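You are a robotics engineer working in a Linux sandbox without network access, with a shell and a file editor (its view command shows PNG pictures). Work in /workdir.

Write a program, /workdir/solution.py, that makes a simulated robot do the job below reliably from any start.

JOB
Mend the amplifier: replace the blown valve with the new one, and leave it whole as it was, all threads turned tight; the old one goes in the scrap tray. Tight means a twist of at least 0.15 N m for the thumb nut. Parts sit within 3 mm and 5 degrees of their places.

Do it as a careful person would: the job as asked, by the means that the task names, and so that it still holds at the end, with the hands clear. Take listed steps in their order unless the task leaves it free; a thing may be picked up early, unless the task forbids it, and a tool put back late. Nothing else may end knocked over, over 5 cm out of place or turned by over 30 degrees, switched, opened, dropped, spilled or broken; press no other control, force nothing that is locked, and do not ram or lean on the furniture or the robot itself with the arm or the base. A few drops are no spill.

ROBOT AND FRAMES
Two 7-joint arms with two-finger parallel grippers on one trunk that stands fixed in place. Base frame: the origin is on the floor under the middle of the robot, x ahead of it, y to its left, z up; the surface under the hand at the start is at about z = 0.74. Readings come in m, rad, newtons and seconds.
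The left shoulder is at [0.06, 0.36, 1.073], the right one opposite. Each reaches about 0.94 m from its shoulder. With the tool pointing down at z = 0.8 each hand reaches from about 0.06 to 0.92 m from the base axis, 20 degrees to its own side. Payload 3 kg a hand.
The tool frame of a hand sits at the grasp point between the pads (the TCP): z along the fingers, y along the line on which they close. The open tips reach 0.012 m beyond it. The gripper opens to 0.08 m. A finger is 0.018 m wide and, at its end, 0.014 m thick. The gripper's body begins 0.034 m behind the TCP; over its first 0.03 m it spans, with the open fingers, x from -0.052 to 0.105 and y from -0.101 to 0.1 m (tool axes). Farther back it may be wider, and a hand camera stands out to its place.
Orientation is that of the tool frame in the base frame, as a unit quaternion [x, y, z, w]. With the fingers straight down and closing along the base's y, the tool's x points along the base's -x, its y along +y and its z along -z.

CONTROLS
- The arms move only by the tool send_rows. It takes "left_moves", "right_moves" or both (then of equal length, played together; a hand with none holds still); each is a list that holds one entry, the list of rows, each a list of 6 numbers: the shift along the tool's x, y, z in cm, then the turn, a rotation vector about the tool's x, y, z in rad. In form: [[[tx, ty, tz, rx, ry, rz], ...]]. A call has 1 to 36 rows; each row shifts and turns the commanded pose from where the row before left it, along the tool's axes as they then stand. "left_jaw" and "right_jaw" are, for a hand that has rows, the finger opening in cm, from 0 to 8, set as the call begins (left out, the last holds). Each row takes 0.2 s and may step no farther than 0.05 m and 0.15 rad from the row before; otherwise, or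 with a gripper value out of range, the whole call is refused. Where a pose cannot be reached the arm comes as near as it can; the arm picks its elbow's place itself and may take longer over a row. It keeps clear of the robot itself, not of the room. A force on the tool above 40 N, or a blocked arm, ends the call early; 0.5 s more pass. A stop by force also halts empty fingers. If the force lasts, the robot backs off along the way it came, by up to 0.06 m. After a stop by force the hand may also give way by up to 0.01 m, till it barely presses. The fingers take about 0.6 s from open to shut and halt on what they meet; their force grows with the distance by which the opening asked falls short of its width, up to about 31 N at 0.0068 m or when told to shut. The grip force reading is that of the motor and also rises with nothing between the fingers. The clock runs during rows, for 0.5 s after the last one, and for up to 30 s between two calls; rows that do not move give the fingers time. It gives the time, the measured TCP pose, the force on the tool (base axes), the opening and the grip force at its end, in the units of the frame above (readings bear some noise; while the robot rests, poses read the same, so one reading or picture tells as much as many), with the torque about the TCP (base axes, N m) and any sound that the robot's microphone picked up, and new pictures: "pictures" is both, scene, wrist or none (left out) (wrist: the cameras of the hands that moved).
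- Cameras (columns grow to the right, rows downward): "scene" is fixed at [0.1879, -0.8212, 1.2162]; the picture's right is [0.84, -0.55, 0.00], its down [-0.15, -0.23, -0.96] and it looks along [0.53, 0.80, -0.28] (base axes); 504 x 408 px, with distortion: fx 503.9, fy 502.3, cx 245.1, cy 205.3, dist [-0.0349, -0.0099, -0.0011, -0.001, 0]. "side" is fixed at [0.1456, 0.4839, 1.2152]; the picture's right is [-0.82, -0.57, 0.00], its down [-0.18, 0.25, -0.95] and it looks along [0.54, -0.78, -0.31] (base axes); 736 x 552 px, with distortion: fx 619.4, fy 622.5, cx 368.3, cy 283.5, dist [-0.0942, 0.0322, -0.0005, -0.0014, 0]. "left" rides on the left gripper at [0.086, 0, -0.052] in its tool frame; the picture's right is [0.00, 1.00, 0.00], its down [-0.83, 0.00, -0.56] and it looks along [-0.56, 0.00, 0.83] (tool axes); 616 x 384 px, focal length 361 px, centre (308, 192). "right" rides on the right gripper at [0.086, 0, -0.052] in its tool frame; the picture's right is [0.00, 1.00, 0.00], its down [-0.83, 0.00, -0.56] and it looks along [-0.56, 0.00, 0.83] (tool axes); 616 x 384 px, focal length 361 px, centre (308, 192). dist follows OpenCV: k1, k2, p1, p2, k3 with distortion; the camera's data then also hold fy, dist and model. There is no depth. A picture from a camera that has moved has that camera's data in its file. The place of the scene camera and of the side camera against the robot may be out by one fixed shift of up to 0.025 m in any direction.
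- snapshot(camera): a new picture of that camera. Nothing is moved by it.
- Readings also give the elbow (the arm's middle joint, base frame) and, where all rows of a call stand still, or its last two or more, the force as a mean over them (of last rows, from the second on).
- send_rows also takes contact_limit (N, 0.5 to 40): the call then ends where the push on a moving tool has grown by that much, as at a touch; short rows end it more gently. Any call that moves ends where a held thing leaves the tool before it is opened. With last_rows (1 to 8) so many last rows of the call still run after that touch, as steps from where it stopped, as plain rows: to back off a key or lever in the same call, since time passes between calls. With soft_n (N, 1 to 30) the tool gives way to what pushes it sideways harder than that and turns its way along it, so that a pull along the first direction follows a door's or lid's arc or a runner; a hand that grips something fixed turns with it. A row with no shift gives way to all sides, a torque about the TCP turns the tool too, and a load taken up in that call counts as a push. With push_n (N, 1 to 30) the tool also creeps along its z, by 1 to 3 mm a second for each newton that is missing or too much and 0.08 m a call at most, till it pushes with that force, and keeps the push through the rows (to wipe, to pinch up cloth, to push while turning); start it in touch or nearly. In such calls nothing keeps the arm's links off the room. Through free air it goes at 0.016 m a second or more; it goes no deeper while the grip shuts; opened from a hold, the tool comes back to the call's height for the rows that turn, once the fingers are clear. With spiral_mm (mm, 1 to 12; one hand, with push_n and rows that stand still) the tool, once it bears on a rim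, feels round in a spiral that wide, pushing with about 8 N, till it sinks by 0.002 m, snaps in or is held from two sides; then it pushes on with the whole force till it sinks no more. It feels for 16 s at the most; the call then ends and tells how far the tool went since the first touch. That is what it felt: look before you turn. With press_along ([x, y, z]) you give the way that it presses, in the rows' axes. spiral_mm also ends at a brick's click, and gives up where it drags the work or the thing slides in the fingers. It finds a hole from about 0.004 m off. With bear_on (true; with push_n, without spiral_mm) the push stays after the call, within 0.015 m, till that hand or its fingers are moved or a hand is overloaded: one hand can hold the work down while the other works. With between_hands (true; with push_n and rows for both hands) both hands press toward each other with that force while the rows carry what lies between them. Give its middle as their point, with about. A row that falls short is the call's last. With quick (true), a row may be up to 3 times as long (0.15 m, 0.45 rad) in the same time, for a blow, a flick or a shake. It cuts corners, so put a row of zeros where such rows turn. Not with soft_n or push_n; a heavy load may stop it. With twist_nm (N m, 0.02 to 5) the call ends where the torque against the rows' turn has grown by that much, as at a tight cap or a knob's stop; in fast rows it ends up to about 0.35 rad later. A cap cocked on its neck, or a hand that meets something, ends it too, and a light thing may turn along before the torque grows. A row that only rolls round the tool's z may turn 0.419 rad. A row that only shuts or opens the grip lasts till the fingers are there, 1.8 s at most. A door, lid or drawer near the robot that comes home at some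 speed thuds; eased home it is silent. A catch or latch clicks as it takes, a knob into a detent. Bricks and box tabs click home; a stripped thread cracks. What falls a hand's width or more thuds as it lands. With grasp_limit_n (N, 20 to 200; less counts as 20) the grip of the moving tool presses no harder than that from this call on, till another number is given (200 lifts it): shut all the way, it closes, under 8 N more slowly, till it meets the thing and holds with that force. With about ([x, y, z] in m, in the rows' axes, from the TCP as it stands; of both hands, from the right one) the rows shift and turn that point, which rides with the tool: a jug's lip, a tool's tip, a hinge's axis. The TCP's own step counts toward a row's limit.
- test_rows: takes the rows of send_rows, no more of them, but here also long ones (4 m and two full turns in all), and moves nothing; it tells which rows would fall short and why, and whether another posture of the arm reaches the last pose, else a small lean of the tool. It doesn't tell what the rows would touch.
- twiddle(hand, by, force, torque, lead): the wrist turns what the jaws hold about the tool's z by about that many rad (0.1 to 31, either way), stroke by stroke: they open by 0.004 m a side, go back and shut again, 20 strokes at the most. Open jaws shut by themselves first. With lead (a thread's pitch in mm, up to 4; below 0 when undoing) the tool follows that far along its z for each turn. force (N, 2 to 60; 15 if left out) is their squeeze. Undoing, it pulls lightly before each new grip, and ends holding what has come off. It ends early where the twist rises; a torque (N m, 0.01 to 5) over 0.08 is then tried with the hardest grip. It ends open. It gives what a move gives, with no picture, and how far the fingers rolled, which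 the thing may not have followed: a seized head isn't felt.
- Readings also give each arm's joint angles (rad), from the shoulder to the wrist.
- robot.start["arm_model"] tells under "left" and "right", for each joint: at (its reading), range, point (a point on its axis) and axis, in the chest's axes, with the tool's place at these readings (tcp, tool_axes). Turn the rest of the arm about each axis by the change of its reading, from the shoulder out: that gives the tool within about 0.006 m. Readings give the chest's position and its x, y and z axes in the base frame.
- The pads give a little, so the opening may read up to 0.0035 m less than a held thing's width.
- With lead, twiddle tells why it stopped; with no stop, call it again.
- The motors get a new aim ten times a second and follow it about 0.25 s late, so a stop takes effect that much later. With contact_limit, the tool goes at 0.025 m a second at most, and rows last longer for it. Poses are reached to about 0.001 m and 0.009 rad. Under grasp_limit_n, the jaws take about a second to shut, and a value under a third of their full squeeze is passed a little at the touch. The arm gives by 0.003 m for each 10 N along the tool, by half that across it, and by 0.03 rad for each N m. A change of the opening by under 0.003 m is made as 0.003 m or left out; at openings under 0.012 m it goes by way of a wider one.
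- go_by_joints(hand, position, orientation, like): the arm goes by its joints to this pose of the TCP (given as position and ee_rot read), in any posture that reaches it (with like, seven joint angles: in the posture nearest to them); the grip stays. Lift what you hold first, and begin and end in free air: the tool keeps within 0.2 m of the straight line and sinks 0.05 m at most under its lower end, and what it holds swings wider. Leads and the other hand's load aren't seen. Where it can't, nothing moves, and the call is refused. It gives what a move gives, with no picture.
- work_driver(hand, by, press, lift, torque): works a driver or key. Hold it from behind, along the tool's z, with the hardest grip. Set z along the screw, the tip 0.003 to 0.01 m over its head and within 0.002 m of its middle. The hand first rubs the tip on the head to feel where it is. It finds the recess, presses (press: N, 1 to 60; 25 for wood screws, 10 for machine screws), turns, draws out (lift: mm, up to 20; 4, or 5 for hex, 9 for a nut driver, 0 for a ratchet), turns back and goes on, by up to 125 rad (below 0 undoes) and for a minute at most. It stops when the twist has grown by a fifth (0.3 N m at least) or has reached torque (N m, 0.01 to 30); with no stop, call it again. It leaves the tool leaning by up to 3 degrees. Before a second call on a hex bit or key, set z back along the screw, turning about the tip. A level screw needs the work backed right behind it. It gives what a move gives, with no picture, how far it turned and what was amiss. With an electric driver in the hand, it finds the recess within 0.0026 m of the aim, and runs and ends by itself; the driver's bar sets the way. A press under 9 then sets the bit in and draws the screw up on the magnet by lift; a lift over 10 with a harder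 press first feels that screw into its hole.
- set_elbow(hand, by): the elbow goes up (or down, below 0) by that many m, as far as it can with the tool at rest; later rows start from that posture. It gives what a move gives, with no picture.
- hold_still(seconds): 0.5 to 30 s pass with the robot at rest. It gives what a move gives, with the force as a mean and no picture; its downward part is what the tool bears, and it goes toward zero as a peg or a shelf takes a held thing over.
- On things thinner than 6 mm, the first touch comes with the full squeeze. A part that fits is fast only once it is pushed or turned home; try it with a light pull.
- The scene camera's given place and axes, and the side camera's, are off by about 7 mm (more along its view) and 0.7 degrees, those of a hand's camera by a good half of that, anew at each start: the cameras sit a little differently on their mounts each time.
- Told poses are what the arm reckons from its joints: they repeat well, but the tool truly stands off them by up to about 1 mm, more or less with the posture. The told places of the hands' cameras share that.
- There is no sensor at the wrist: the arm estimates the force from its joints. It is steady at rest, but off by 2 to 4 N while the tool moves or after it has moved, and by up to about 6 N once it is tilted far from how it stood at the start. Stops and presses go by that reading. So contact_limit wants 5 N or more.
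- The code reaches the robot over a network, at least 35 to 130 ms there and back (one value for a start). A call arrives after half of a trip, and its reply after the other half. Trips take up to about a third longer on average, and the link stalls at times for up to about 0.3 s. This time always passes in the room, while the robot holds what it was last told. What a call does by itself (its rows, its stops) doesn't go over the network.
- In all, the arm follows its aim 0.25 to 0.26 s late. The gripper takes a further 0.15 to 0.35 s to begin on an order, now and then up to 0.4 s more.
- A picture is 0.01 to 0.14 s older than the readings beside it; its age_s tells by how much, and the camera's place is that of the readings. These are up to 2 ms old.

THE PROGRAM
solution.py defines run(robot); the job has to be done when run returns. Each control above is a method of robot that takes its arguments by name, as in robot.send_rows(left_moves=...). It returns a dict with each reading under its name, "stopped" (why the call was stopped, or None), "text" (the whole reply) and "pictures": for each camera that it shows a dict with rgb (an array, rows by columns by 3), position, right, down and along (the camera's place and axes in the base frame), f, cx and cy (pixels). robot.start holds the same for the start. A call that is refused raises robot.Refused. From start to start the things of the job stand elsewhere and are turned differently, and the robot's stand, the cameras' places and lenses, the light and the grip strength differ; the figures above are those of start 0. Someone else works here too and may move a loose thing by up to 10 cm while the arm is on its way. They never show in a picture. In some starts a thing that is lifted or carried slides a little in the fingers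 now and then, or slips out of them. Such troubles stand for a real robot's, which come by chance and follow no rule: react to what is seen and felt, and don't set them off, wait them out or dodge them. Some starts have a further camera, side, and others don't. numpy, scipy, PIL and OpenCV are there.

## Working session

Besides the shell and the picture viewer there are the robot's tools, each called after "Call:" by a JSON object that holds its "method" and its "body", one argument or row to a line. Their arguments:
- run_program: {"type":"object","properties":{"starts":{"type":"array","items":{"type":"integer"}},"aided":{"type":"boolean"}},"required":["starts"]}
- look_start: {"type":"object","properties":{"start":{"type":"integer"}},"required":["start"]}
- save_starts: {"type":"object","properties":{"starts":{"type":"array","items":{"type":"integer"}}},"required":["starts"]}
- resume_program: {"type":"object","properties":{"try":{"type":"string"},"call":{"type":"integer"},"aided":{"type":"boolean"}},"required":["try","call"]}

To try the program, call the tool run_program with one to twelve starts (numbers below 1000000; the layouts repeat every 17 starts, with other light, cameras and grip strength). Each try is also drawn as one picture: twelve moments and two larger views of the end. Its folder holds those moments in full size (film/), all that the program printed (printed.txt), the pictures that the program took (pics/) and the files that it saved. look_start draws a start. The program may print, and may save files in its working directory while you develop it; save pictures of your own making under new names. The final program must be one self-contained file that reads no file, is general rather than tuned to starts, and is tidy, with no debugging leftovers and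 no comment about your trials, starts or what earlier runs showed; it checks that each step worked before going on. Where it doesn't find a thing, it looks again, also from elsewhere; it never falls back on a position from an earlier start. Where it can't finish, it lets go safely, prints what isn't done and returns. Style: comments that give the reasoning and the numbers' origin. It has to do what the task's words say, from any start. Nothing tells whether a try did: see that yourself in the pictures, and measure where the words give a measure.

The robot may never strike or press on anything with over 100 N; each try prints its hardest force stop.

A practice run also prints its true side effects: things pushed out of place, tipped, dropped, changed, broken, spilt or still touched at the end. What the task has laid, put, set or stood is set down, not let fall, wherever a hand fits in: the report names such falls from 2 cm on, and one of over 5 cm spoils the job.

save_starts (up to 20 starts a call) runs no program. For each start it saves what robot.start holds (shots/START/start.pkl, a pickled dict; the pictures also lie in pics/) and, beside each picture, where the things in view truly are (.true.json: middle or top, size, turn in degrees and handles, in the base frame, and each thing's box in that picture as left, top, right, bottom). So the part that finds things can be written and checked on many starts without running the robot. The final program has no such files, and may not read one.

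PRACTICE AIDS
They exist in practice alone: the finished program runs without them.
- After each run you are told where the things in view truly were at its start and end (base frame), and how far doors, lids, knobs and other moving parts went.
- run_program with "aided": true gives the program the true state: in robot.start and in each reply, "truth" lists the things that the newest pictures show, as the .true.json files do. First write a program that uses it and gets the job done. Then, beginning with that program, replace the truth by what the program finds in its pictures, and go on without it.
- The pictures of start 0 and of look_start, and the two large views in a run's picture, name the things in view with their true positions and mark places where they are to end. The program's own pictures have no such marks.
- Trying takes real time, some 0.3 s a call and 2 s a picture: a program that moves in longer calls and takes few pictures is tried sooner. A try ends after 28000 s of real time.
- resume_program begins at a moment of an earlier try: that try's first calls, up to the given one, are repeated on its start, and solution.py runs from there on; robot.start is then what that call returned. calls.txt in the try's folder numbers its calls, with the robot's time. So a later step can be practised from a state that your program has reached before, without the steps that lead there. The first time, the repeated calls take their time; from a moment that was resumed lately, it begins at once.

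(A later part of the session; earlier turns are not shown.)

```bash
cd /workdir && sed -n 900,1419p main.py
```

```text
        self.map_bench()
        self.plan_spots()

    # -- finding a part

    def sight(self, view, part, radius):
        """The part's pose in a picture, within radius of where it was, or None."""
        was = part.pose
        if part is self.spare and was.p[2] < BENCH + 0.03:
            found = [Pose(pose.p, was.R) for pose in search_spare(view, was.p, radius)]
        elif not part.face:
            found = [f for f in [upright_valve(view, was)] if f.support > 0.4]
        else:
            found = [f for f in search(view, part.face, was.p, radius) if not self.is_other_nut(part, f)]
            if part.face.period:  # a half turn looks the same
                found = [f.turned(wrap(f.yaw - was.yaw, PI) + was.yaw - f.yaw) for f in found]
                # From close by too little of a large thing shows for the search, but enough for its edges.
                found += [f for f in [fit([view], part.face.edges, was, (0.002, 0.002, 0, 0, 0, 0.02), reaches=(8, 5, 3, 2))]
                          if f.support > 0.5]
        return found[0] if found else None

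    def is_other_nut(self, part, pose):
        return part in self.nuts and any(n is not part and apart(pose.p, n.pose.p) < 0.015 for n in self.nuts)

    def watch(self, hand, target, yaw, distance, slant=None):
        """A picture of the target from this far, or from as much farther as keeps the gripper clear."""
        points = np.vstack([self.obstacles(), self.clutter])
        slant = slant or (0.36 if hand.load else 0.59)  # a load covers the picture's middle
        while clearance(watching(target, yaw, distance, slant), 0.08, points) < 0.02:
            distance += 0.02
        hand.travel(watching(target, yaw, distance, slant), jaw=None if hand.load else 0.08)
        return hand.look()

    def views(self, hand, target, yaw, stands):
        """Pictures from those of the stands (a swing round the target, a distance) that are in reach."""
        for swing, *stand in stands:
            try:
                yield self.watch(hand, target, yaw + swing, *stand)
            except Slipped:
                raise
            except Trouble:
                continue

    def locate(self, hand, part, yaw):
        """Look where the part was; failing that from higher up, and then from other sides."""
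        stands = (0, 0.33), (0, 0.4), (1.2, 0.4), (-1.2, 0.4), (0, 0.45)
        for view, radius in zip(self.views(hand, part.pose(part.top * UP), yaw, stands), (0.04, 0.16, 0.2, 0.2, 0.3)):
            found = self.sight(view, part, radius)
            if found:
                part.pose = found
                return
        part.lost = part is not self.tray
        raise Trouble(f"the {part.name} is not to be found")

    def find_fallen(self, hand, part):
        """Find a part that has slipped, at whatever height it came to rest, from three sides."""
        was, target = part.pose, at(part.pose.p, BENCH + 0.05)
        for distance, radius in ((0.33, 0.08), (0.42, 0.25)):
            views = list(self.views(hand, target, hand.easy_yaw(target), [(a, distance) for a in (0, 0.9, -0.9)]))
            guesses = []
            for z in np.arange(BENCH, was.p[2] + 0.005, 0.008):
                if part.face:
                    guesses += [pose for view in views for pose in search(view, part.face, at(was.p, z), radius, 2)]
                elif views:
                    guesses.append(Pose(at(was.p, z)))
            edges = part.face.edges if part.face else part.edges
            found = [fit(views, edges, guess, (0.005, 0.005, 0.005, 0.05, 0.05, 0.05), reaches=(8, 5, 3, 2))
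                     for guess in guesses]
            found = [f for f in found if f.support > 0.55 and not self.is_other_nut(part, f)]
            if found:
                pose = max(found, key=lambda f: f.support)
                period = part.face.period if part.face else 0
                # Three views give the height to 2 mm; what it may lie on gives it exactly.
                floors = BENCH + np.array([0, TRAY_FLOOR, CHASSIS_TOP, CAGE_TOP, part.seat.p[2]])
                floor = floors[abs(floors - pose.p[2]).argmin()]
                z = floor if abs(floor - pose.p[2]) < 0.003 else pose.p[2]
                part.pose = Pose(at(pose.p, z), rz(was.yaw + (wrap(pose.yaw - was.yaw, period) if period else 0)))
                part.lost = False
                return
        raise Trouble(f"the {part.name} fell and is not to be found")

    # -- taking and putting

    def take(self, part, goal):
        """Get a part into a hand that reaches its goal, from wherever it is by now; gives that hand."""
        if self.active.load:
            return self.active
        hand = self.use(self.nearest(part.pose.p, goal.p))
        if not part.seated:
            self.fetch(hand, part, goal)
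        elif part in self.nuts:
            self.unscrew(hand, part)
        else:
            self.take_off_seat(hand, part)
        return hand

    def fetch(self, hand, part, goal):
        """Pick up a loose part, in a grip that also suits its goal."""
        if part.lost:
            self.find_fallen(hand, part)
        goals = [] if part in self.nuts else [goal]  # a nut may be put down turned any way
        for _ in range(3):
            self.locate(hand, part, part.pose.yaw + self.grip_yaw(hand, part, part.pose, *goals))
            if part is self.spare:
                self.read_mark(hand, part)
            yaw = self.grip_yaw(hand, part, part.pose, *goals)
            hand.travel(part.pose @ tool((0, 0, part.top + 0.04), yaw), jaw=part.jaw)
            found = self.sight(hand.look(), part, 0.012)
            if found:  # or else it has been moved meanwhile
                part.pose = found
                if self.close_on(hand, part, yaw):
                    return self.lift(hand, part)
        raise Trouble(f"could not pick up the {part.name}")

    def take_off_seat(self, hand, part):
        part.pose = Pose(hand.amp(part.seat.p), part.pose.R)
        yaw = self.grip_yaw(hand, part, part.pose)
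        hand.travel(part.pose @ tool((0, 0, part.top + 0.04), yaw), jaw=part.jaw)
        if not self.close_on(hand, part, yaw):
            raise Trouble(f"could not take hold of the {part.name}")
        self.lift(hand, part)

    def close_on(self, hand, part, yaw):
        """From just above the part: go down, shut the fingers, and tell whether they hold it."""
        grip = part.pose @ tool((0, 0, part.grip), yaw)
        hand.move(grip.level(hand.aim.p[2]), jaw=part.jaw, exact=True)
        if hand.lower(grip, step=0.008, limit=8) < 0.003 and abs(hand.grip(0) - part.width) < 0.003:
            return True
        hand.grip(part.jaw)
        hand.move(hand.aim.raised(0.05), 0.015)
        return False

    def lift(self, hand, part):
        """Note how the part sits in the fingers, and raise it: slowly while it is on a stud or in a hole."""
        view, stood, seated, z = hand.look(), part.pose, part.seated, hand.pose.p[2]
        # The pads have drawn it to their middle and squared it; only its place along them is open.
        local = hand.pose.inv() @ stood
        local.p[1] = 0
        part.held = hand.pose.inv() @ fit([view], part.edges, hand.pose, (0.003, 0.001, 0, 0, 0, 0.02), local, (12, 6, 3, 2))
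        part.first_held, part.first_seen = part.held, self.seen_in_hand(view, hand, part)
        hand.load, part.pose, part.seated = part, None, False
        hand.send(hand.line(hand.aim, hand.aim.raised(0.014), 0.002))
        if hand.pose.p[2] - z < 0.008:
            hand.send(hand.line(hand.aim, hand.aim.level(z), 0.002))
            self.release(hand, part, stood, seated)
            raise Trouble(f"the {part.name} does not come up")
        hand.move(hand.aim.level(z + part.clear), 0.015)

    @staticmethod
    def seen_in_hand(view, hand, part, starts=((0, 0),)):
        """A part slides downward and tips about the pads; one picture could not tell more motions apart."""
        fits = [fit([view], part.edges, hand.pose.nudged(np.array([0, 0, z, 0, pitch, 0])),
                    (0.0002, 0.0005, 0.004, 0.01, 0.08, 0.01), part.held, (6, 3, 2)) for z, pitch in starts]
        best = max(fits, key=lambda pose: pose.support)
        pose = hand.pose.inv() @ best
        pose.support = best.support
        return pose

    def check_hold(self, hand, part):
        """Look whether the part has slid since it was taken; the model's own errors cancel out."""
        view = hand.look(past_load=False)
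        seen = self.seen_in_hand(view, hand, part)
        if seen.support < 0.85 * part.first_seen.support:
            seen = self.seen_in_hand(view, hand, part, itertools.product(0.002 * np.arange(-1, 6), 0.1 * np.arange(-2, 3)))
        part.held = seen @ part.first_seen.inv() @ part.first_held

    @staticmethod
    def release(hand, part, pose, seated=False):
        hand.load, part.pose, part.seated = None, pose, seated
        hand.grip(part.jaw)
        hand.move(hand.aim.raised(0.045), 0.015)

    def put_aside(self, part):
        self.set_down(self.take(part, part.spot), part)

    def set_down(self, hand, part):
        """Stand the held part on its spot, and see that it stands there."""
        yaw = part.spot.yaw + self.grip_yaw(hand, part, part.spot)
        spot = part.spot.turned(yaw - (part.spot @ part.held.inv()).yaw)
        self.carry(hand, (spot @ part.held.inv()).raised(0.03))
        self.check_hold(hand, part)
        goal = spot @ part.held.inv()
        hand.move(goal.raised(0.018), 0.01)
        if hand.lower(goal, 0.008) > 0.01:
            self.bare &= self.distances(spot(part.solid)) > 0.02
            part.spot = self.free_spot(part)
            raise Trouble(f"something lies where the {part.name} was to wait")
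        self.release(hand, part, spot)
        if not self.sight(hand.look(), part, 0.012):
            self.locate(hand, part, yaw)

    def bring_over_seat(self, hand, part, height):
        """Hold the part this high over its seat; gives the tool's pose with the part seated."""
        seat = hand.amp @ part.seat
        if part in self.nuts:
            seat = seat.turned(hand.easy_yaw(seat.p) - (seat @ part.held.inv()).yaw)
        self.carry(hand, (seat @ part.held.inv()).raised(max(height + 0.01, part.clear)))
        self.check_hold(hand, part)
        goal = seat @ part.held.inv()
        if part.clear > height + 0.02:
            hand.move(goal.raised(part.clear))
            if hand.lower(goal.raised(height + 0.004), step=0.01, limit=8) > 0.01:
                raise Trouble(f"the {part.name} meets something on its way down")
            self.check_hold(hand, part)
            goal = seat @ part.held.inv()
        hand.move(goal.raised(height), 0.01, exact=True)
        return goal

    def put_back(self, part):
        """The retainer or the cage, over its studs and down to its seat."""
        hand = self.take(part, self.amp @ part.seat)
        for _ in range(2):
            goal = self.bring_over_seat(hand, part, 0.014)
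            high = hand.lower(goal, 0.005)
            if high > 0.003:  # it rests on the tip of a stud
                hand.push(6, spiral_mm=3)
                high = hand.lower(Pose(at(hand.aim.p, goal.p[2]), hand.aim.R), 0.005)
            if high < 0.003:
                return self.release(hand, part, hand.amp @ part.seat, seated=True)
            hand.move(hand.aim.raised(0.015), 0.005)
        raise Trouble(f"the {part.name} does not go down onto its seat")

    # -- threads

    def straddle(self, hand, part):
        """Bring the open fingers round a nut on its stud."""
        part.pose = (hand.amp @ part.seat).raised(part.risen)
        grip = tool(part.pose(NUT.height * UP), hand.easy_yaw(part.pose.p))
        hand.travel(grip.raised(0.045), jaw=part.jaw, exact=True)
        if not self.sight(hand.look(), part, 0.01):
            raise Trouble(f"the {part.name} is not on its stud")
        if hand.lower(grip, step=0.008, limit=8) > 0.003:
            raise Trouble(f"the fingers do not get round the {part.name}")

    @staticmethod
    def regrip(hand, part, way):
        """Open, wind the wrist back for a stroke that does up (way 1) or undoes (-1), and shut."""
        hand.grip(0.037)
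        top = hand.amp(part.seat.p) + (part.risen + NUT.height) * UP
        hand.send(hand.line(hand.aim, tool(top, hand.aim.yaw), 0.005), free=True)
        # The left arm's last joint counts the other way round.
        wind = -hand.side * (WRIST_MIDDLE - hand.read("joint angles")[6]) - way * STROKE / 2
        hand.send(hand.rolls(wind) or [[0] * 6], free=True)
        if abs(hand.grip(0) - part.width) > 0.003:
            raise Trouble(f"the {part.name} is not between the fingers")

    @staticmethod
    def stroke(hand, part, way):
        """Turn the gripped nut and follow it along its thread."""
        risen = np.clip(part.risen - way * STROKE / (2 * PI) * PITCH, 0, THREAD + 0.0005)
        half = hand.rolls(way * STROKE / 2)
        if hand.send(half + [[0, 0, 100 * (part.risen - risen), 0, 0, 0]] + half)["stopped"]:
            raise Trouble(f"the hand met something while it turned the {part.name}")
        part.risen = risen

    @staticmethod
    def comes_away(hand):
        """Pull by 3 mm, which is 10 N on a thing that is fast."""
        z = hand.pose.p[2]
        hand.shift(0.003)
        if hand.pose.p[2] - z < 0.0013:
            hand.shift(-0.003)
            return False
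        hand.shift(0.002)
        if hand.pose.p[2] - z > 0.003:
            return True
        hand.shift(-0.005)
        return False

    def unscrew(self, hand, part):
        self.straddle(hand, part)
        for _ in range(16):  # twice what the thread takes
            self.regrip(hand, part, -1)
            self.stroke(hand, part, -1)
            if part.risen > 0.7 * THREAD and self.comes_away(hand):
                part.pose, part.seated = Pose(at(part.pose.p, hand.pose.p[2] - NUT.height)), False
                return self.lift(hand, part)
        raise Trouble(f"the {part.name} does not come off")

    def start_thread(self, hand, part):
        """Drop the nut over its stud's plain tip, and turn it till a pull does not lift it."""
        for _ in range(2):
            goal = self.bring_over_seat(hand, part, 0.014).raised(THREAD)
            high = hand.lower(goal, 0.003, step=0.001)
            if high > 0.002:  # it stands on the stud's tip
                hand.push(6, spiral_mm=3)
                high = hand.pose.p[2] - goal.p[2]
            if abs(high) < 0.002:
                break
            hand.move(hand.aim.raised(0.012), 0.005)
        else:
            raise Trouble(f"the {part.name} does not go onto its stud")
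        hand.load, part.pose = None, (hand.amp @ part.seat).raised(THREAD)
        for _ in range(4):
            part.risen = THREAD
            self.regrip(hand, part, 1)
            hand.shift(-0.0015)  # some 5 N, to make the thread catch
            self.stroke(hand, part, 1)
            hand.shift(0.0015)
            if not self.comes_away(hand):
                part.seated = True
                return
            hand.shift(-0.005)
        raise Trouble(f"the thread of the {part.name} does not catch")

    def do_up(self, part):
        seat = self.amp @ part.seat
        if part.seated:
            hand = self.use(self.nearest(seat.p))
            self.straddle(hand, part)
        else:
            hand = self.take(part, seat)
            self.start_thread(hand, part)
        for _ in range(5):
            # The rest of the thread and one stroke more: on the seated nut the pads slide at about
            # 0.23 N m, so that stroke leaves it tight and cannot strip it.
            for _ in range(1 + math.ceil(part.risen / PITCH * 2 * PI / STROKE)):
                self.regrip(hand, part, 1)
                self.stroke(hand, part, 1)
            hand.grip(0.037)
            hand.move(tool(hand.amp(part.seat(NUT.height * UP)), hand.easy_yaw(seat.p)))
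            reply = hand.call("twiddle", hand=hand.name, by=2, force=15, torque=0.2, lead=1000 * PITCH)
            hand.aim = hand.pose
            if "twist" in (reply["stopped"] or ""):
                return self.release(hand, part, seat, seated=True)
        raise Trouble(f"the {part.name} does not get tight")

    # -- valves

    def pick_blown(self):
        """The leaflet says that the valve with the white top is the blown one."""
        hand = self.use(self.nearest(self.amp.p))
        stands = (0, 0.2), (0.5, 0.2), (-0.5, 0.2)
        for view in self.views(hand, hand.amp((0, 0, VALVE_SEAT + DOME[2])), hand.amp.yaw, stands):
            light = [dome_light(view, hand.amp @ part.seat) for part in (self.old, self.good)]
            if max(light) > 1.6 * min(light):
                if light[1] > light[0]:
                    self.old.seat, self.good.seat = self.good.seat, self.old.seat
                self.old.pose, self.good.pose = hand.amp @ self.old.seat, hand.amp @ self.good.seat
                self.spare.seat = self.old.seat
                return
        raise Trouble("neither valve has a whiter top than the other")

    def laying_poses(self, hand, part):
        """Tool poses that have a valve aslant with its foot on the tray's floor, the best first.

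        The gripper is too thick to lay it flat. At 48 degrees it still clears the rim by 6 mm,
        and the valve's middle, 32 mm from its base's edge, is only 18 mm above where it will lie.
        """
        tray, points, lean = self.tray.pose, np.vstack([self.obstacles(self.tray), self.clutter]), math.radians(48)
        middle = tray((0, 0, TRAY_FLOOR + 0.032 * math.cos(lean) + BASE_R * math.sin(lean)))
        outward = hand.easy_yaw(tray.p) + hand.side
        poses = []
        for swing in np.radians(np.arange(0, 360, 15)):
            way = tray.yaw + swing
            pose = tool((0, 0, 0), way + PI, lean)
            pose.p = middle + rz(way) @ [0.012, 0, 0] - pose(part.held((0, 0, 0.046)))  # it settles backward
            room = min(0.062 - 0.032 * abs(math.cos(swing)), 0.052 - 0.032 * abs(math.sin(swing))) - BASE_R
            gap = clearance(pose, part.jaw, points)
            if gap > 0.005:
                poses.append((min(gap, 0.025) + room - 0.012 * abs(wrap(way - outward)), pose))
        return [pose for _, pose in sorted(poses, key=lambda x: -x[0])]

    def scrap_old(self):
        if not self.active.load:
            self.locate(self.use(self.nearest(self.tray.pose.p)), self.tray, 0)
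        self.lay_in_tray(self.take(self.old, self.tray.pose), self.old)

    def lay_in_tray(self, hand, part):
        self.check_hold(hand, part)
        self.locate(hand, self.tray, hand.easy_yaw(self.tray.pose.p) - 1.5 * hand.side)
        allowed = 0.008
        for pose in self.laying_poses(hand, part):
            upright, above = tool(at(pose.p, BENCH + 0.3), pose.yaw), pose.raised(0.14)
            hand.travel(upright)
            if not hand.in_reach(hand.line(hand.aim, above, 0.045) + hand.line(above, pose, 0.045)):
                continue
            hand.move(above)
            hand.lower(pose.raised(0.06), step=0.01, limit=8)
            there = self.sight(hand.look(), self.tray, 0.012)
            if there:
                hand.lower(pose.raised(0.015), step=0.01, limit=8)
            down = there and hand.lower(pose, 0.01) < allowed
            if down:
                hand.load = None
                hand.grip(part.jaw)
            hand.move(above, 0.025)
            hand.move(upright)
            if down:
                return
            if not there:
                raise Trouble("the tray has been moved")
            allowed = min(allowed + 0.006, 0.02)
        raise Trouble(f"the {part.name} does not get down to the tray's floor")

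    def check_tray(self):
        """A valve that lies in the tray hides a fifth of its red floor."""
        hand = self.use(self.nearest(self.tray.pose.p))
        self.locate(hand, self.tray, hand.easy_yaw(self.tray.pose.p))
        floor = block(0.1, 0.08, 0) + TRAY_FLOOR * UP
        view = hand.look()
        self.cover = 1 - view.sample(red(view), view.project(self.tray.pose(floor))).mean()

    def read_mark(self, hand, part):
        """Give the valve's pose the yaw of its mark, read at last from straight in front of it."""
        base, yaw = part.pose((0, 0, 0.025)), hand.amp.yaw
        for _ in range(3):
            for view in self.views(hand, base, yaw, [(swing, 0.22) for swing in (0, 1.3, -1.3, 2.6, -2.6)]):
                pose = upright_valve(view, part.pose)
                mark = mark_yaw(view, pose) if pose.support > 0.4 else None
                if mark is not None:
                    break
            else:
                break
            part.pose, yaw = Pose(pose.p, rz(mark)), mark
            if abs(wrap(mark - hand.aim.yaw)) < 0.35:
                return
        raise Trouble(f"the mark of the {part.name} is not to be seen")

    def push_home(self, hand):
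        """Push harder step by step till the pins snap in, or at last hold against a pull."""
        if any("snap" in hand.push(force)["text"] for force in (12, 18, 24, 30)):
            hand.push(1, 1.0)
            return True
        reply = hand.send(hand.line(hand.aim, hand.aim.raised(-0.014), 0.002), contact_limit=34)
        hand.push(1, 2.0)
        return "snap" in reply["text"] or not self.comes_away(hand)

    def plug_in(self, hand, part):
        for _ in range(2):
            goal = self.bring_over_seat(hand, part, 0.02)
            high = hand.lower(goal, 0.002)
            if high > 0.005:  # the spigot stands on the socket
                hand.push(8, spiral_mm=4)
                high = hand.pose.p[2] - goal.p[2]
            if high < 0.005 and self.push_home(hand):
                return self.release(hand, part, hand.amp @ part.seat, seated=True)
            hand.move(hand.aim.level(goal.p[2] + 0.022), 0.004)
        raise Trouble(f"the {part.name} does not go home")

    def fit_spare(self):
        """The key lets the valve in up to 12 degrees askew; 5 are allowed, so over 3 it is set anew."""
        part = self.spare
        for allowed in np.radians([3, 3, 5]):
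            if not part.seated or abs(wrap(part.pose.yaw - self.amp.yaw)) > allowed:
                self.plug_in(self.take(part, self.amp @ part.seat), part)
            self.read_mark(self.active, part)
            if abs(wrap(part.pose.yaw - self.amp.yaw)) < allowed:
                return
        raise Trouble(f"the mark of the {part.name} does not face the front")

    # -- all of it

    def steps(self):
        return [("find the parts", self.prepare),
                *((f"take off the {part.name}", functools.partial(self.put_aside, part))
                  for part in (*self.cage_nuts, self.cage, self.retainer_nut, self.retainer)),
                ("tell which valve is blown", self.pick_blown),
                ("lay the blown valve in the tray", self.scrap_old),
                ("see that it lies there", self.check_tray),
                ("fit the new valve", self.fit_spare),
                ("put the retainer back", functools.partial(self.put_back, self.retainer)),
                ("do up the retainer's nut", functools.partial(self.do_up, self.retainer_nut)),
                ("put the cage back", functools.partial(self.put_back, self.cage)),
                *((f"do up the {part.name}", functools.partial(self.do_up, part)) for part in self.cage_nuts)]

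    def back_off(self):
        """Get the working hand out of whatever it was at."""
        hand = self.active
        hand.aim = hand.pose
        if not hand.load:
            hand.grip(min(max(hand.read("opening") + 0.015, 0.04), 0.08))
        hand.send(hand.line(hand.aim, hand.aim.raised(0.05), 0.01), free=True)
        return hand

    def attempt(self, step):
        """A step goes on from the state that it finds, so after a mishap it is just taken up again."""
        mishap = None
        for _ in range(TRIES):
            try:
                if mishap:
                    hand = self.back_off()
                    if not isinstance(mishap, Slipped):
                        if hand.load is self.cage:  # it would block the camera's view
                            self.set_down(hand, self.cage)
                        self.follow_amp(hand)
                return step()
            except self.failures as failure:
                mishap = failure
        raise mishap

    def let_go_safely(self):
        """Put down what is still held: on its spot, or a valve in the tray, where it cannot roll away."""
        hand = self.back_off()
        if hand.load:
            with contextlib.suppress(*self.failures):
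                (self.set_down if hand.load.spot else self.lay_in_tray)(hand, hand.load)
        if hand.load:  # failing that, on whatever is below
            hand.lower(hand.aim.level(BENCH), step=0.01, limit=8)
            self.release(hand, hand.load, hand.pose @ hand.load.held)

    def stand_clear(self):
        for hand in self.hands:
            hand.travel(hand.rest)


def run(robot):
    job = Job(robot)
    steps = job.steps()
    try:
        while steps:
            job.attempt(steps[0][1])
            del steps[0]
        print("The new valve is in, the old one in the tray, and the amplifier is closed and tight.")
    except job.failures as failure:
        print(f"Stopped: {failure}. Not done: {'; '.join(name for name, _ in steps)}.")
        with contextlib.suppress(*job.failures):
            job.let_go_safely()
    with contextlib.suppress(*job.failures):
        job.stand_clear()
```

```bash
cd /workdir && cat wrap.py ed.py rep.sh lg.sh dev.py t9.py; ls; ls runs
```

```text
"""dev only: logs calls, saves pictures and truth"""
import sys,pickle,traceback,inspect,time,math
import numpy as np, cv2
import main
class Proxy:
    def __init__(s,robot):
        s.r=robot; s.start=robot.start; s.Refused=robot.Refused; s.n=0; s.log=open('log.txt','w',buffering=1); s.job=None; s.truth=[]; s.t=0; s.calls=0; s.q=None
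    def where(s):
        out=[]; f=sys._getframe(2)
        while f:
            if f.f_code.co_filename.endswith('main.py') and f.f_code.co_name not in('call','send','run','<lambda>','<genexpr>'): out.append(f.f_code.co_name)
            f=f.f_back
        return '>'.join(out[::-1])
    def __getattr__(s,name):
        def f(**kw):
            rep=getattr(s.r,name)(**kw); s.calls+=1; w=s.where()
            if name=='test_rows':
                if 'every row' not in rep['text']: print(f'#{s.calls} REACH',w,rep['text'][:200],file=s.log)
                return rep
            s.t=rep.get('t',s.t)
            if name=='snapshot':
                cam=kw['camera']; p=dict(rep['pictures'][cam]); s.truth=rep.get('truth') or []
                p['png']=cv2.imencode('.png',p.pop('rgb'))[1]; p['truth']=s.truth; p['where']=w; p['t']=s.t; p['call']=s.calls
                if cam in('left','right'):
                    h=[h for h in s.job.hands if h.name==cam][0]
                    p.update(tcp=h.pose.p,R=h.pose.R,opening=h.read('opening'),hand=cam,mount=h.mount,load=h.load and h.load.name,held=h.load and (h.load.held.p,h.load.held.R),amp=h.amp and (h.amp.p,h.amp.R))
                fn=f"p{s.n:03d}_{cam}_{'-'.join(w.split('>')[:-1][-2:])}.pkl"; s.n+=1
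                pickle.dump(p,open(fn,'wb')); print(f'#{s.calls} t={s.t:.0f} PIC {fn}',file=s.log)
                return rep
            h=kw.get('hand') or ('left' if 'left_moves' in kw else 'right'); g=lambda k:rep.get(f'{h}_{k}')
            P=main.Pose(g('position'),main.Rotation.from_quat(g('ee_rot')).as_matrix())
            ex=' | '.join(l for l in rep['text'].split('\n') if not l.startswith(('left','right','chest','t:','stops so')))
            ex=ex.replace("the force on the tool changed by as much as was asked; the commanded pose now lies on the row's line, as far along as the tool got",'touch')
            o=' '.join(f"{k.split('_')[-1] if 'jaw' in k else k}={round(v,2) if isinstance(v,float) else v}" for k,v in kw.items() if not k.endswith('moves') and k!='hand')
            print(f"#{s.calls} t={s.t:.0f} {h[0]} {w} {o or ''} p={g('position')} yaw={P.yaw:.3f} q7={g('joint angles')[6]:.2f} el={g('elbow')[2]:.2f} F={g('ft_force')} Tz={g('torque')[2]} o={g('opening')} g={g('finger_force')} {ex[:300]}",file=s.log)
            if 'do_up' in w and (name=='twiddle' or w.endswith('stroke')):
                T=[t for t in rep.get('truth') or [] if t['name']=='thumb nut']
                if T: t=min(T,key=lambda t:np.linalg.norm(t['centre']-P.p)); print('    NUT',t['centre'],t['yaw'],t['tilt'],file=s.log)
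            hh=[x for x in s.job.hands if x.name==h][0]; part=hh.load
            T=[t for t in rep.get('truth') or [] if part and t['name']==kind(part)]
            if T:
                t=min(T,key=lambda t:np.linalg.norm(t['centre']-P.p)); q=P.inv()(np.array(t['centre']))*1e3; tilt=t['tilt']-math.degrees(P.tilt)
                if s.q is None or s.q[0] is not part.first_held: s.q=(part.first_held,q,tilt)
                elif np.linalg.norm(q-s.q[1])>2.2 or abs(tilt-s.q[2])>2.5:
                    print(f'    SLID {part.name} #{s.calls} {w[-40:]} z={P.p[2]:.3f} d={(q-s.q[1]).round(1).tolist()} tilt {s.q[2]:.0f}->{tilt:.0f} o={g("opening")}',file=s.log); s.q=(part.first_held,q,tilt)
            return rep
        return f
KIND={'nut':'thumb nut','cage':'valve cage','retainer':'valve retainer','blown valve':'blown valve','new valve':'valve','scrap tray':'scrap tray'}
def kind(part): return KIND['nut' if part.name.endswith('nut') else part.name]
def compare(px,part,pose):
    hz={'thumb nut':.007,'valve cage':.0745,'valve retainer':.004,'valve':.046,'blown valve':.046,'scrap tray':.0175}[kind(part)]
    c=pose((0,0,hz)); T=[t for t in px.truth if t['name']==kind(part)]
    out=f'{part.name} at {c.round(4).tolist()} yaw {math.degrees(pose.yaw):.1f} tilt {math.degrees(pose.tilt):.1f}'
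    if T:
        t=min(T,key=lambda t:np.linalg.norm(t['centre']-c)); out+=f" ERR {((c-t['centre'])*1e3).round(1).tolist()} yaw {main.wrap(math.degrees(pose.yaw)-t['yaw']-90,360):.1f} truetilt {t['tilt']}"
    return out
def attach(px):
    J=main.Job; say=lambda *a:print('   ',*a,file=px.log)
    def after(name,fn):
        if not hasattr(J,name): return
        raw=J.__dict__[name]; st=isinstance(raw,staticmethod); old=raw.__func__ if st else raw
        def new(*a,**k):
            r=old(*a,**k)
            try: fn(r,*(a if st else a[1:]),**k)
            except Exception: traceback.print_exc(file=px.log)
            return r
        setattr(J,name,staticmethod(new) if st else new)
    init=J.__init__
    def newinit(s,robot): px.job=s; init(s,robot)
    J.__init__=newinit
    after('sight',lambda r,view,part,*a,**k:say('SIGHT',compare(px,part,r) if r else f'{part.name} none; truth '+str([(t['centre'],t['tilt']) for t in px.truth if t['name']==kind(part)])))
    def held(tag):
        def f(r,hand,part,*a,**k):
            d=part.held@part.first_held.inv()
            say(tag,compare(px,part,hand.pose@part.held),f'sup0 {part.first_seen.support:.2f} slid',(d.p*1e3).round(1).tolist(),np.degrees(main.Pose().turn_to(d)).round(1).tolist())
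        return f
    sih=J.__dict__['seen_in_hand'].__func__
    def newsih(view,hand,part,*a):
        r=sih(view,hand,part,*a)
        if not hand.load: say('HOLD',compare(px,part,hand.pose@part.held),f'sup0 {r.support:.2f}')
        return r
    J.seen_in_hand=staticmethod(newsih)
    after('check_tray',lambda r:say('NOTE cover',round(float(px.job.cover),2),[(t['centre'],t['tilt']) for t in px.truth if t['name'] in('blown valve','scrap tray')]))
    after('see_panel',lambda r,hand:say('PANEL',r and (((hand.amp.inv()@r).p*1e3).round(1).tolist(),round(math.degrees(r.yaw-hand.amp.yaw),2),round(float(r.support),2),round(float(r.score),2))))
    after('pick_blown',lambda r:px.job.see_panel(px.job.active))
    after('check_hold',held('CHECK'))
    after('find_fallen',lambda r,hand,part:say('FALLEN',compare(px,part,part.pose)))
    after('read_mark',lambda r,hand,part:say('MARK',compare(px,part,part.pose)))
    after('calibrate',lambda r,hand:say('CAL',hand.name,(hand.mount*1e3).round(1).tolist(),hand.amp.p.round(4).tolist(),round(math.degrees(hand.amp.yaw),2),[t['centre'] for t in px.truth if t['name']=='valve cage']))
    after('free_spot',lambda r,part,*a:say('SPOT',part.name,r.p.round(3).tolist(),round(r.yaw,2)))
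    oldinit=main.Trouble.__init__
    def tinit(s,*a): oldinit(s,*a); say('TROUBLE',*a)
    main.Trouble.__init__=tinit
def run(robot):
    px=Proxy(robot); attach(px); t0=time.process_time()
    try: main.run(px)
    except Exception: traceback.print_exc(file=px.log); print(traceback.format_exc()[-300:])
    print(f'cpu {time.process_time()-t0:.0f}',file=px.log)
    try:
        for c in('scene',): px.snapshot(camera=c)
    except Exception: pass
class Ed:
    def __init__(s,f='main.py'): s.f=f; s.s=open(f).read()
    def rep(s,a,b,n=1):
        assert s.s.count(a)==n,(a,s.s.count(a)); s.s=s.s.replace(a,b)
    def between(s,a,b,new):
        "replace from the start of a up to (not including) b"
        assert s.s.count(a)==1,(a,s.s.count(a)); i=s.s.index(a); j=s.s.index(b,i+len(a)); s.s=s.s[:i]+new+s.s[j:]
    def save(s): compile(s.s,s.f,'exec'); open(s.f,'w').write(s.s)
#!/bin/bash
# rep.sh RUN : troubles of each start
for d in $(ls -d runs/$1_start* | sort -V); do echo "== ${d#runs/} $(grep -c '^#' $d/log.txt) calls"; grep -E "^    (TROUBLE|SLID|FALLEN|NOTE)|none;|REACH|passed its limit|crack|Error|heard: (thud|[^sp])" $d/log.txt | sed -E 's/ (yaw=|q7=|el=|Tz=|g=)[^ ]*//g; s/; the commanded.*//; s/ \(the readings.*//' | cut -c1-${2:-210} | head -${3:-14}; done
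#!/bin/bash
# lg.sh RUN_START from to [width]
awk -v a=$2 -v b=$3 '/^#/{n=substr($1,2)+0} n>=a&&n<=b' runs/$1/log.txt | sed -E 's/attempt>//; s/ (el=|Tz=)[^ ]*//g; s/; the commanded.*//; s/ \(the readings.*//' | cut -c1-${4:-230}
import pickle,glob,cv2,numpy as np
from main import *
import main
def load(f,mount=None):
    p=pickle.load(open(f,'rb'))
    if 'png' in p: p['rgb']=cv2.imdecode(p['png'],1)
    v=View(p,p.get('mount',np.zeros(6)) if mount is None else mount); v.truth=p.get('truth') or []; v.name=f; v.meta=p
    v.tool=Pose(p['tcp'],np.array(p['R'])) if 'R' in p and 'tcp' in p else None
    return v
def tr(v,name): return [t for t in v.truth if t['name']==name]
def crop(v,pose,edges,size=240,pad=12,text='',gamma=0.7):
    P,T=edges(pose.inv()(v.camera.p)); m=v.project(pose(P)); uv,n,w,seen=nearest_edges(v,pose(P),T@pose.R.T,2); e=((m-uv)*n).sum(1)
    ok=(m[:,0]>0)&(m[:,0]<616)&(m[:,1]>0)&(m[:,1]<384)
    if not ok.any(): return np.zeros((size,size,3),np.uint8)
    c=(m[ok].min(0)+m[ok].max(0))/2; r=(m[ok].max(0)-m[ok].min(0)).max()/2+pad; k=size/2/r
    M=np.array([[k,0,size/2-k*c[0]],[0,k,size/2-k*c[1]]])
    im=cv2.warpAffine((255*(v.rgb/255)**gamma).astype(np.uint8)[:,:,::-1],M,(size,size),flags=cv2.INTER_CUBIC).copy()
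    for q,ww,ee in zip(m,w,e):
        cv2.circle(im,tuple(np.round(np.clip(M@[*q,1],-1e4,1e4)).astype(int)),1,(0,255,0) if ww>0.3 and abs(ee)<1.2 else (0,0,255),-1)
    cv2.putText(im,text,(2,12),0,0.42,(255,255,0),1)
    return im
def grid(ims,cols,out='v/o.png'):
    ims=list(ims)
    while len(ims)%cols: ims.append(np.zeros_like(ims[0]))
    cv2.imwrite(out,np.vstack([np.hstack(ims[i:i+cols]) for i in range(0,len(ims),cols)]))
np.set_printoptions(precision=2,suppress=True,linewidth=200)
def masked(f):
    v=load(f); half=v.meta['opening']/2
    for side in (1,-1):
        v.hide(v.tool(list(itertools.product((-0.012,0.012),(side*(half-0.001),side*(half+0.026)),(-0.03,0.013)))))
    return v
from dev import *
def full(f):
    v=masked(f)
    if v.meta.get('load'):
        sol={'nut':block(.025,.025,.014),'cage':block(.066,.236,.125),'retainer':block(.034,.132,.008),'valve':block(.03,.03,.092)}[v.meta['load'].split()[-1]]
        v.hide((v.tool@Pose(*v.meta['held']))(sol))
    return v
if __name__=='__main__':
  for s in (1,3,7):
    for f in sorted(glob.glob(f'runs/021_start{s}/*scrap_old-lay_in_tray*'))[:3]:
        v=full(f); t=tr(v,'scrap')[0]; T=Pose(at(t['top'],BENCH),rz(np.radians(t['yaw']+90)))
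        out=[]
        for d in ((0,0),(0.02,0),(0,0.03),(-0.04,0.02)):
            G=Pose(T.p+[*d,0],T.R); p=fit([v],TRAY.edges,G,(0.003,0.003,0,0,0,0.03),reaches=(8,5,3,2)); out.append((round(float(p.support),2),round(apart(p.p,G.p)*1e3,1)))
        print(s,out)
  ims=[]
  for f in sorted(glob.glob('runs/021_start3/*see_panel*'))[:6]:
    v=full(f); im=(v.rgb*(0.5+0.5*v.usable[...,None])).astype(np.uint8)[:,:,::-1].copy(); 
    a=Pose(*v.meta['amp']); p=search_panel(v,a)
    if p:
        for q in v.project(p(panel_edges(0)[0])): cv2.circle(im,tuple(q.astype(int)),1,(0,255,0),-1)
    ims.append(im[:300,60:560])
  grid(ims,3)
__pycache__
dev.py
e1.py
ed.py
exp2.py
exp_slip.py
geo.py
job_part.py
lg.sh
lib.py
main.py
main_020.py
motion.py
mount0.npy
pics
reach.py
rep.sh
runs
sheet.py
shots
slips.py
solution.py
start0
summ.py
t1.py
t10.py
t2.py
t3.py
t4.py
t5.py
t6.py
t7.py
t8.py
t9.py
t_cal.py
t_col.py
t_faces.py
t_free.py
t_m0.py
t_o.py
t_sp.py
v
vision.py
wrap.py
002_start0
003_start0
004_start0
005_start0
006_start0
007_start0
008_start0
009_start0
010_start0
011_start0
012_start1
012_start10
012_start11
012_start12
012_start2
012_start3
012_start4
012_start5
012_start6
012_start7
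012_start8
012_start9
013_start0
014_start0
015_start0
015_start10
015_start2
015_start5
016_start0
016_start10
016_start2
016_start5
017_start0
017_start1
017_start10
017_start3
017_start4
017_start6
018_start10
019_start0
019_start10
019_start2
020_start0
020_start1
020_start10
020_start2
020_start3
020_start4
020_start6
020_start7
021_start1
021_start3
021_start7
022_start1
022_start13
022_start14
022_start3
022_start4
022_start7
023_start1
```

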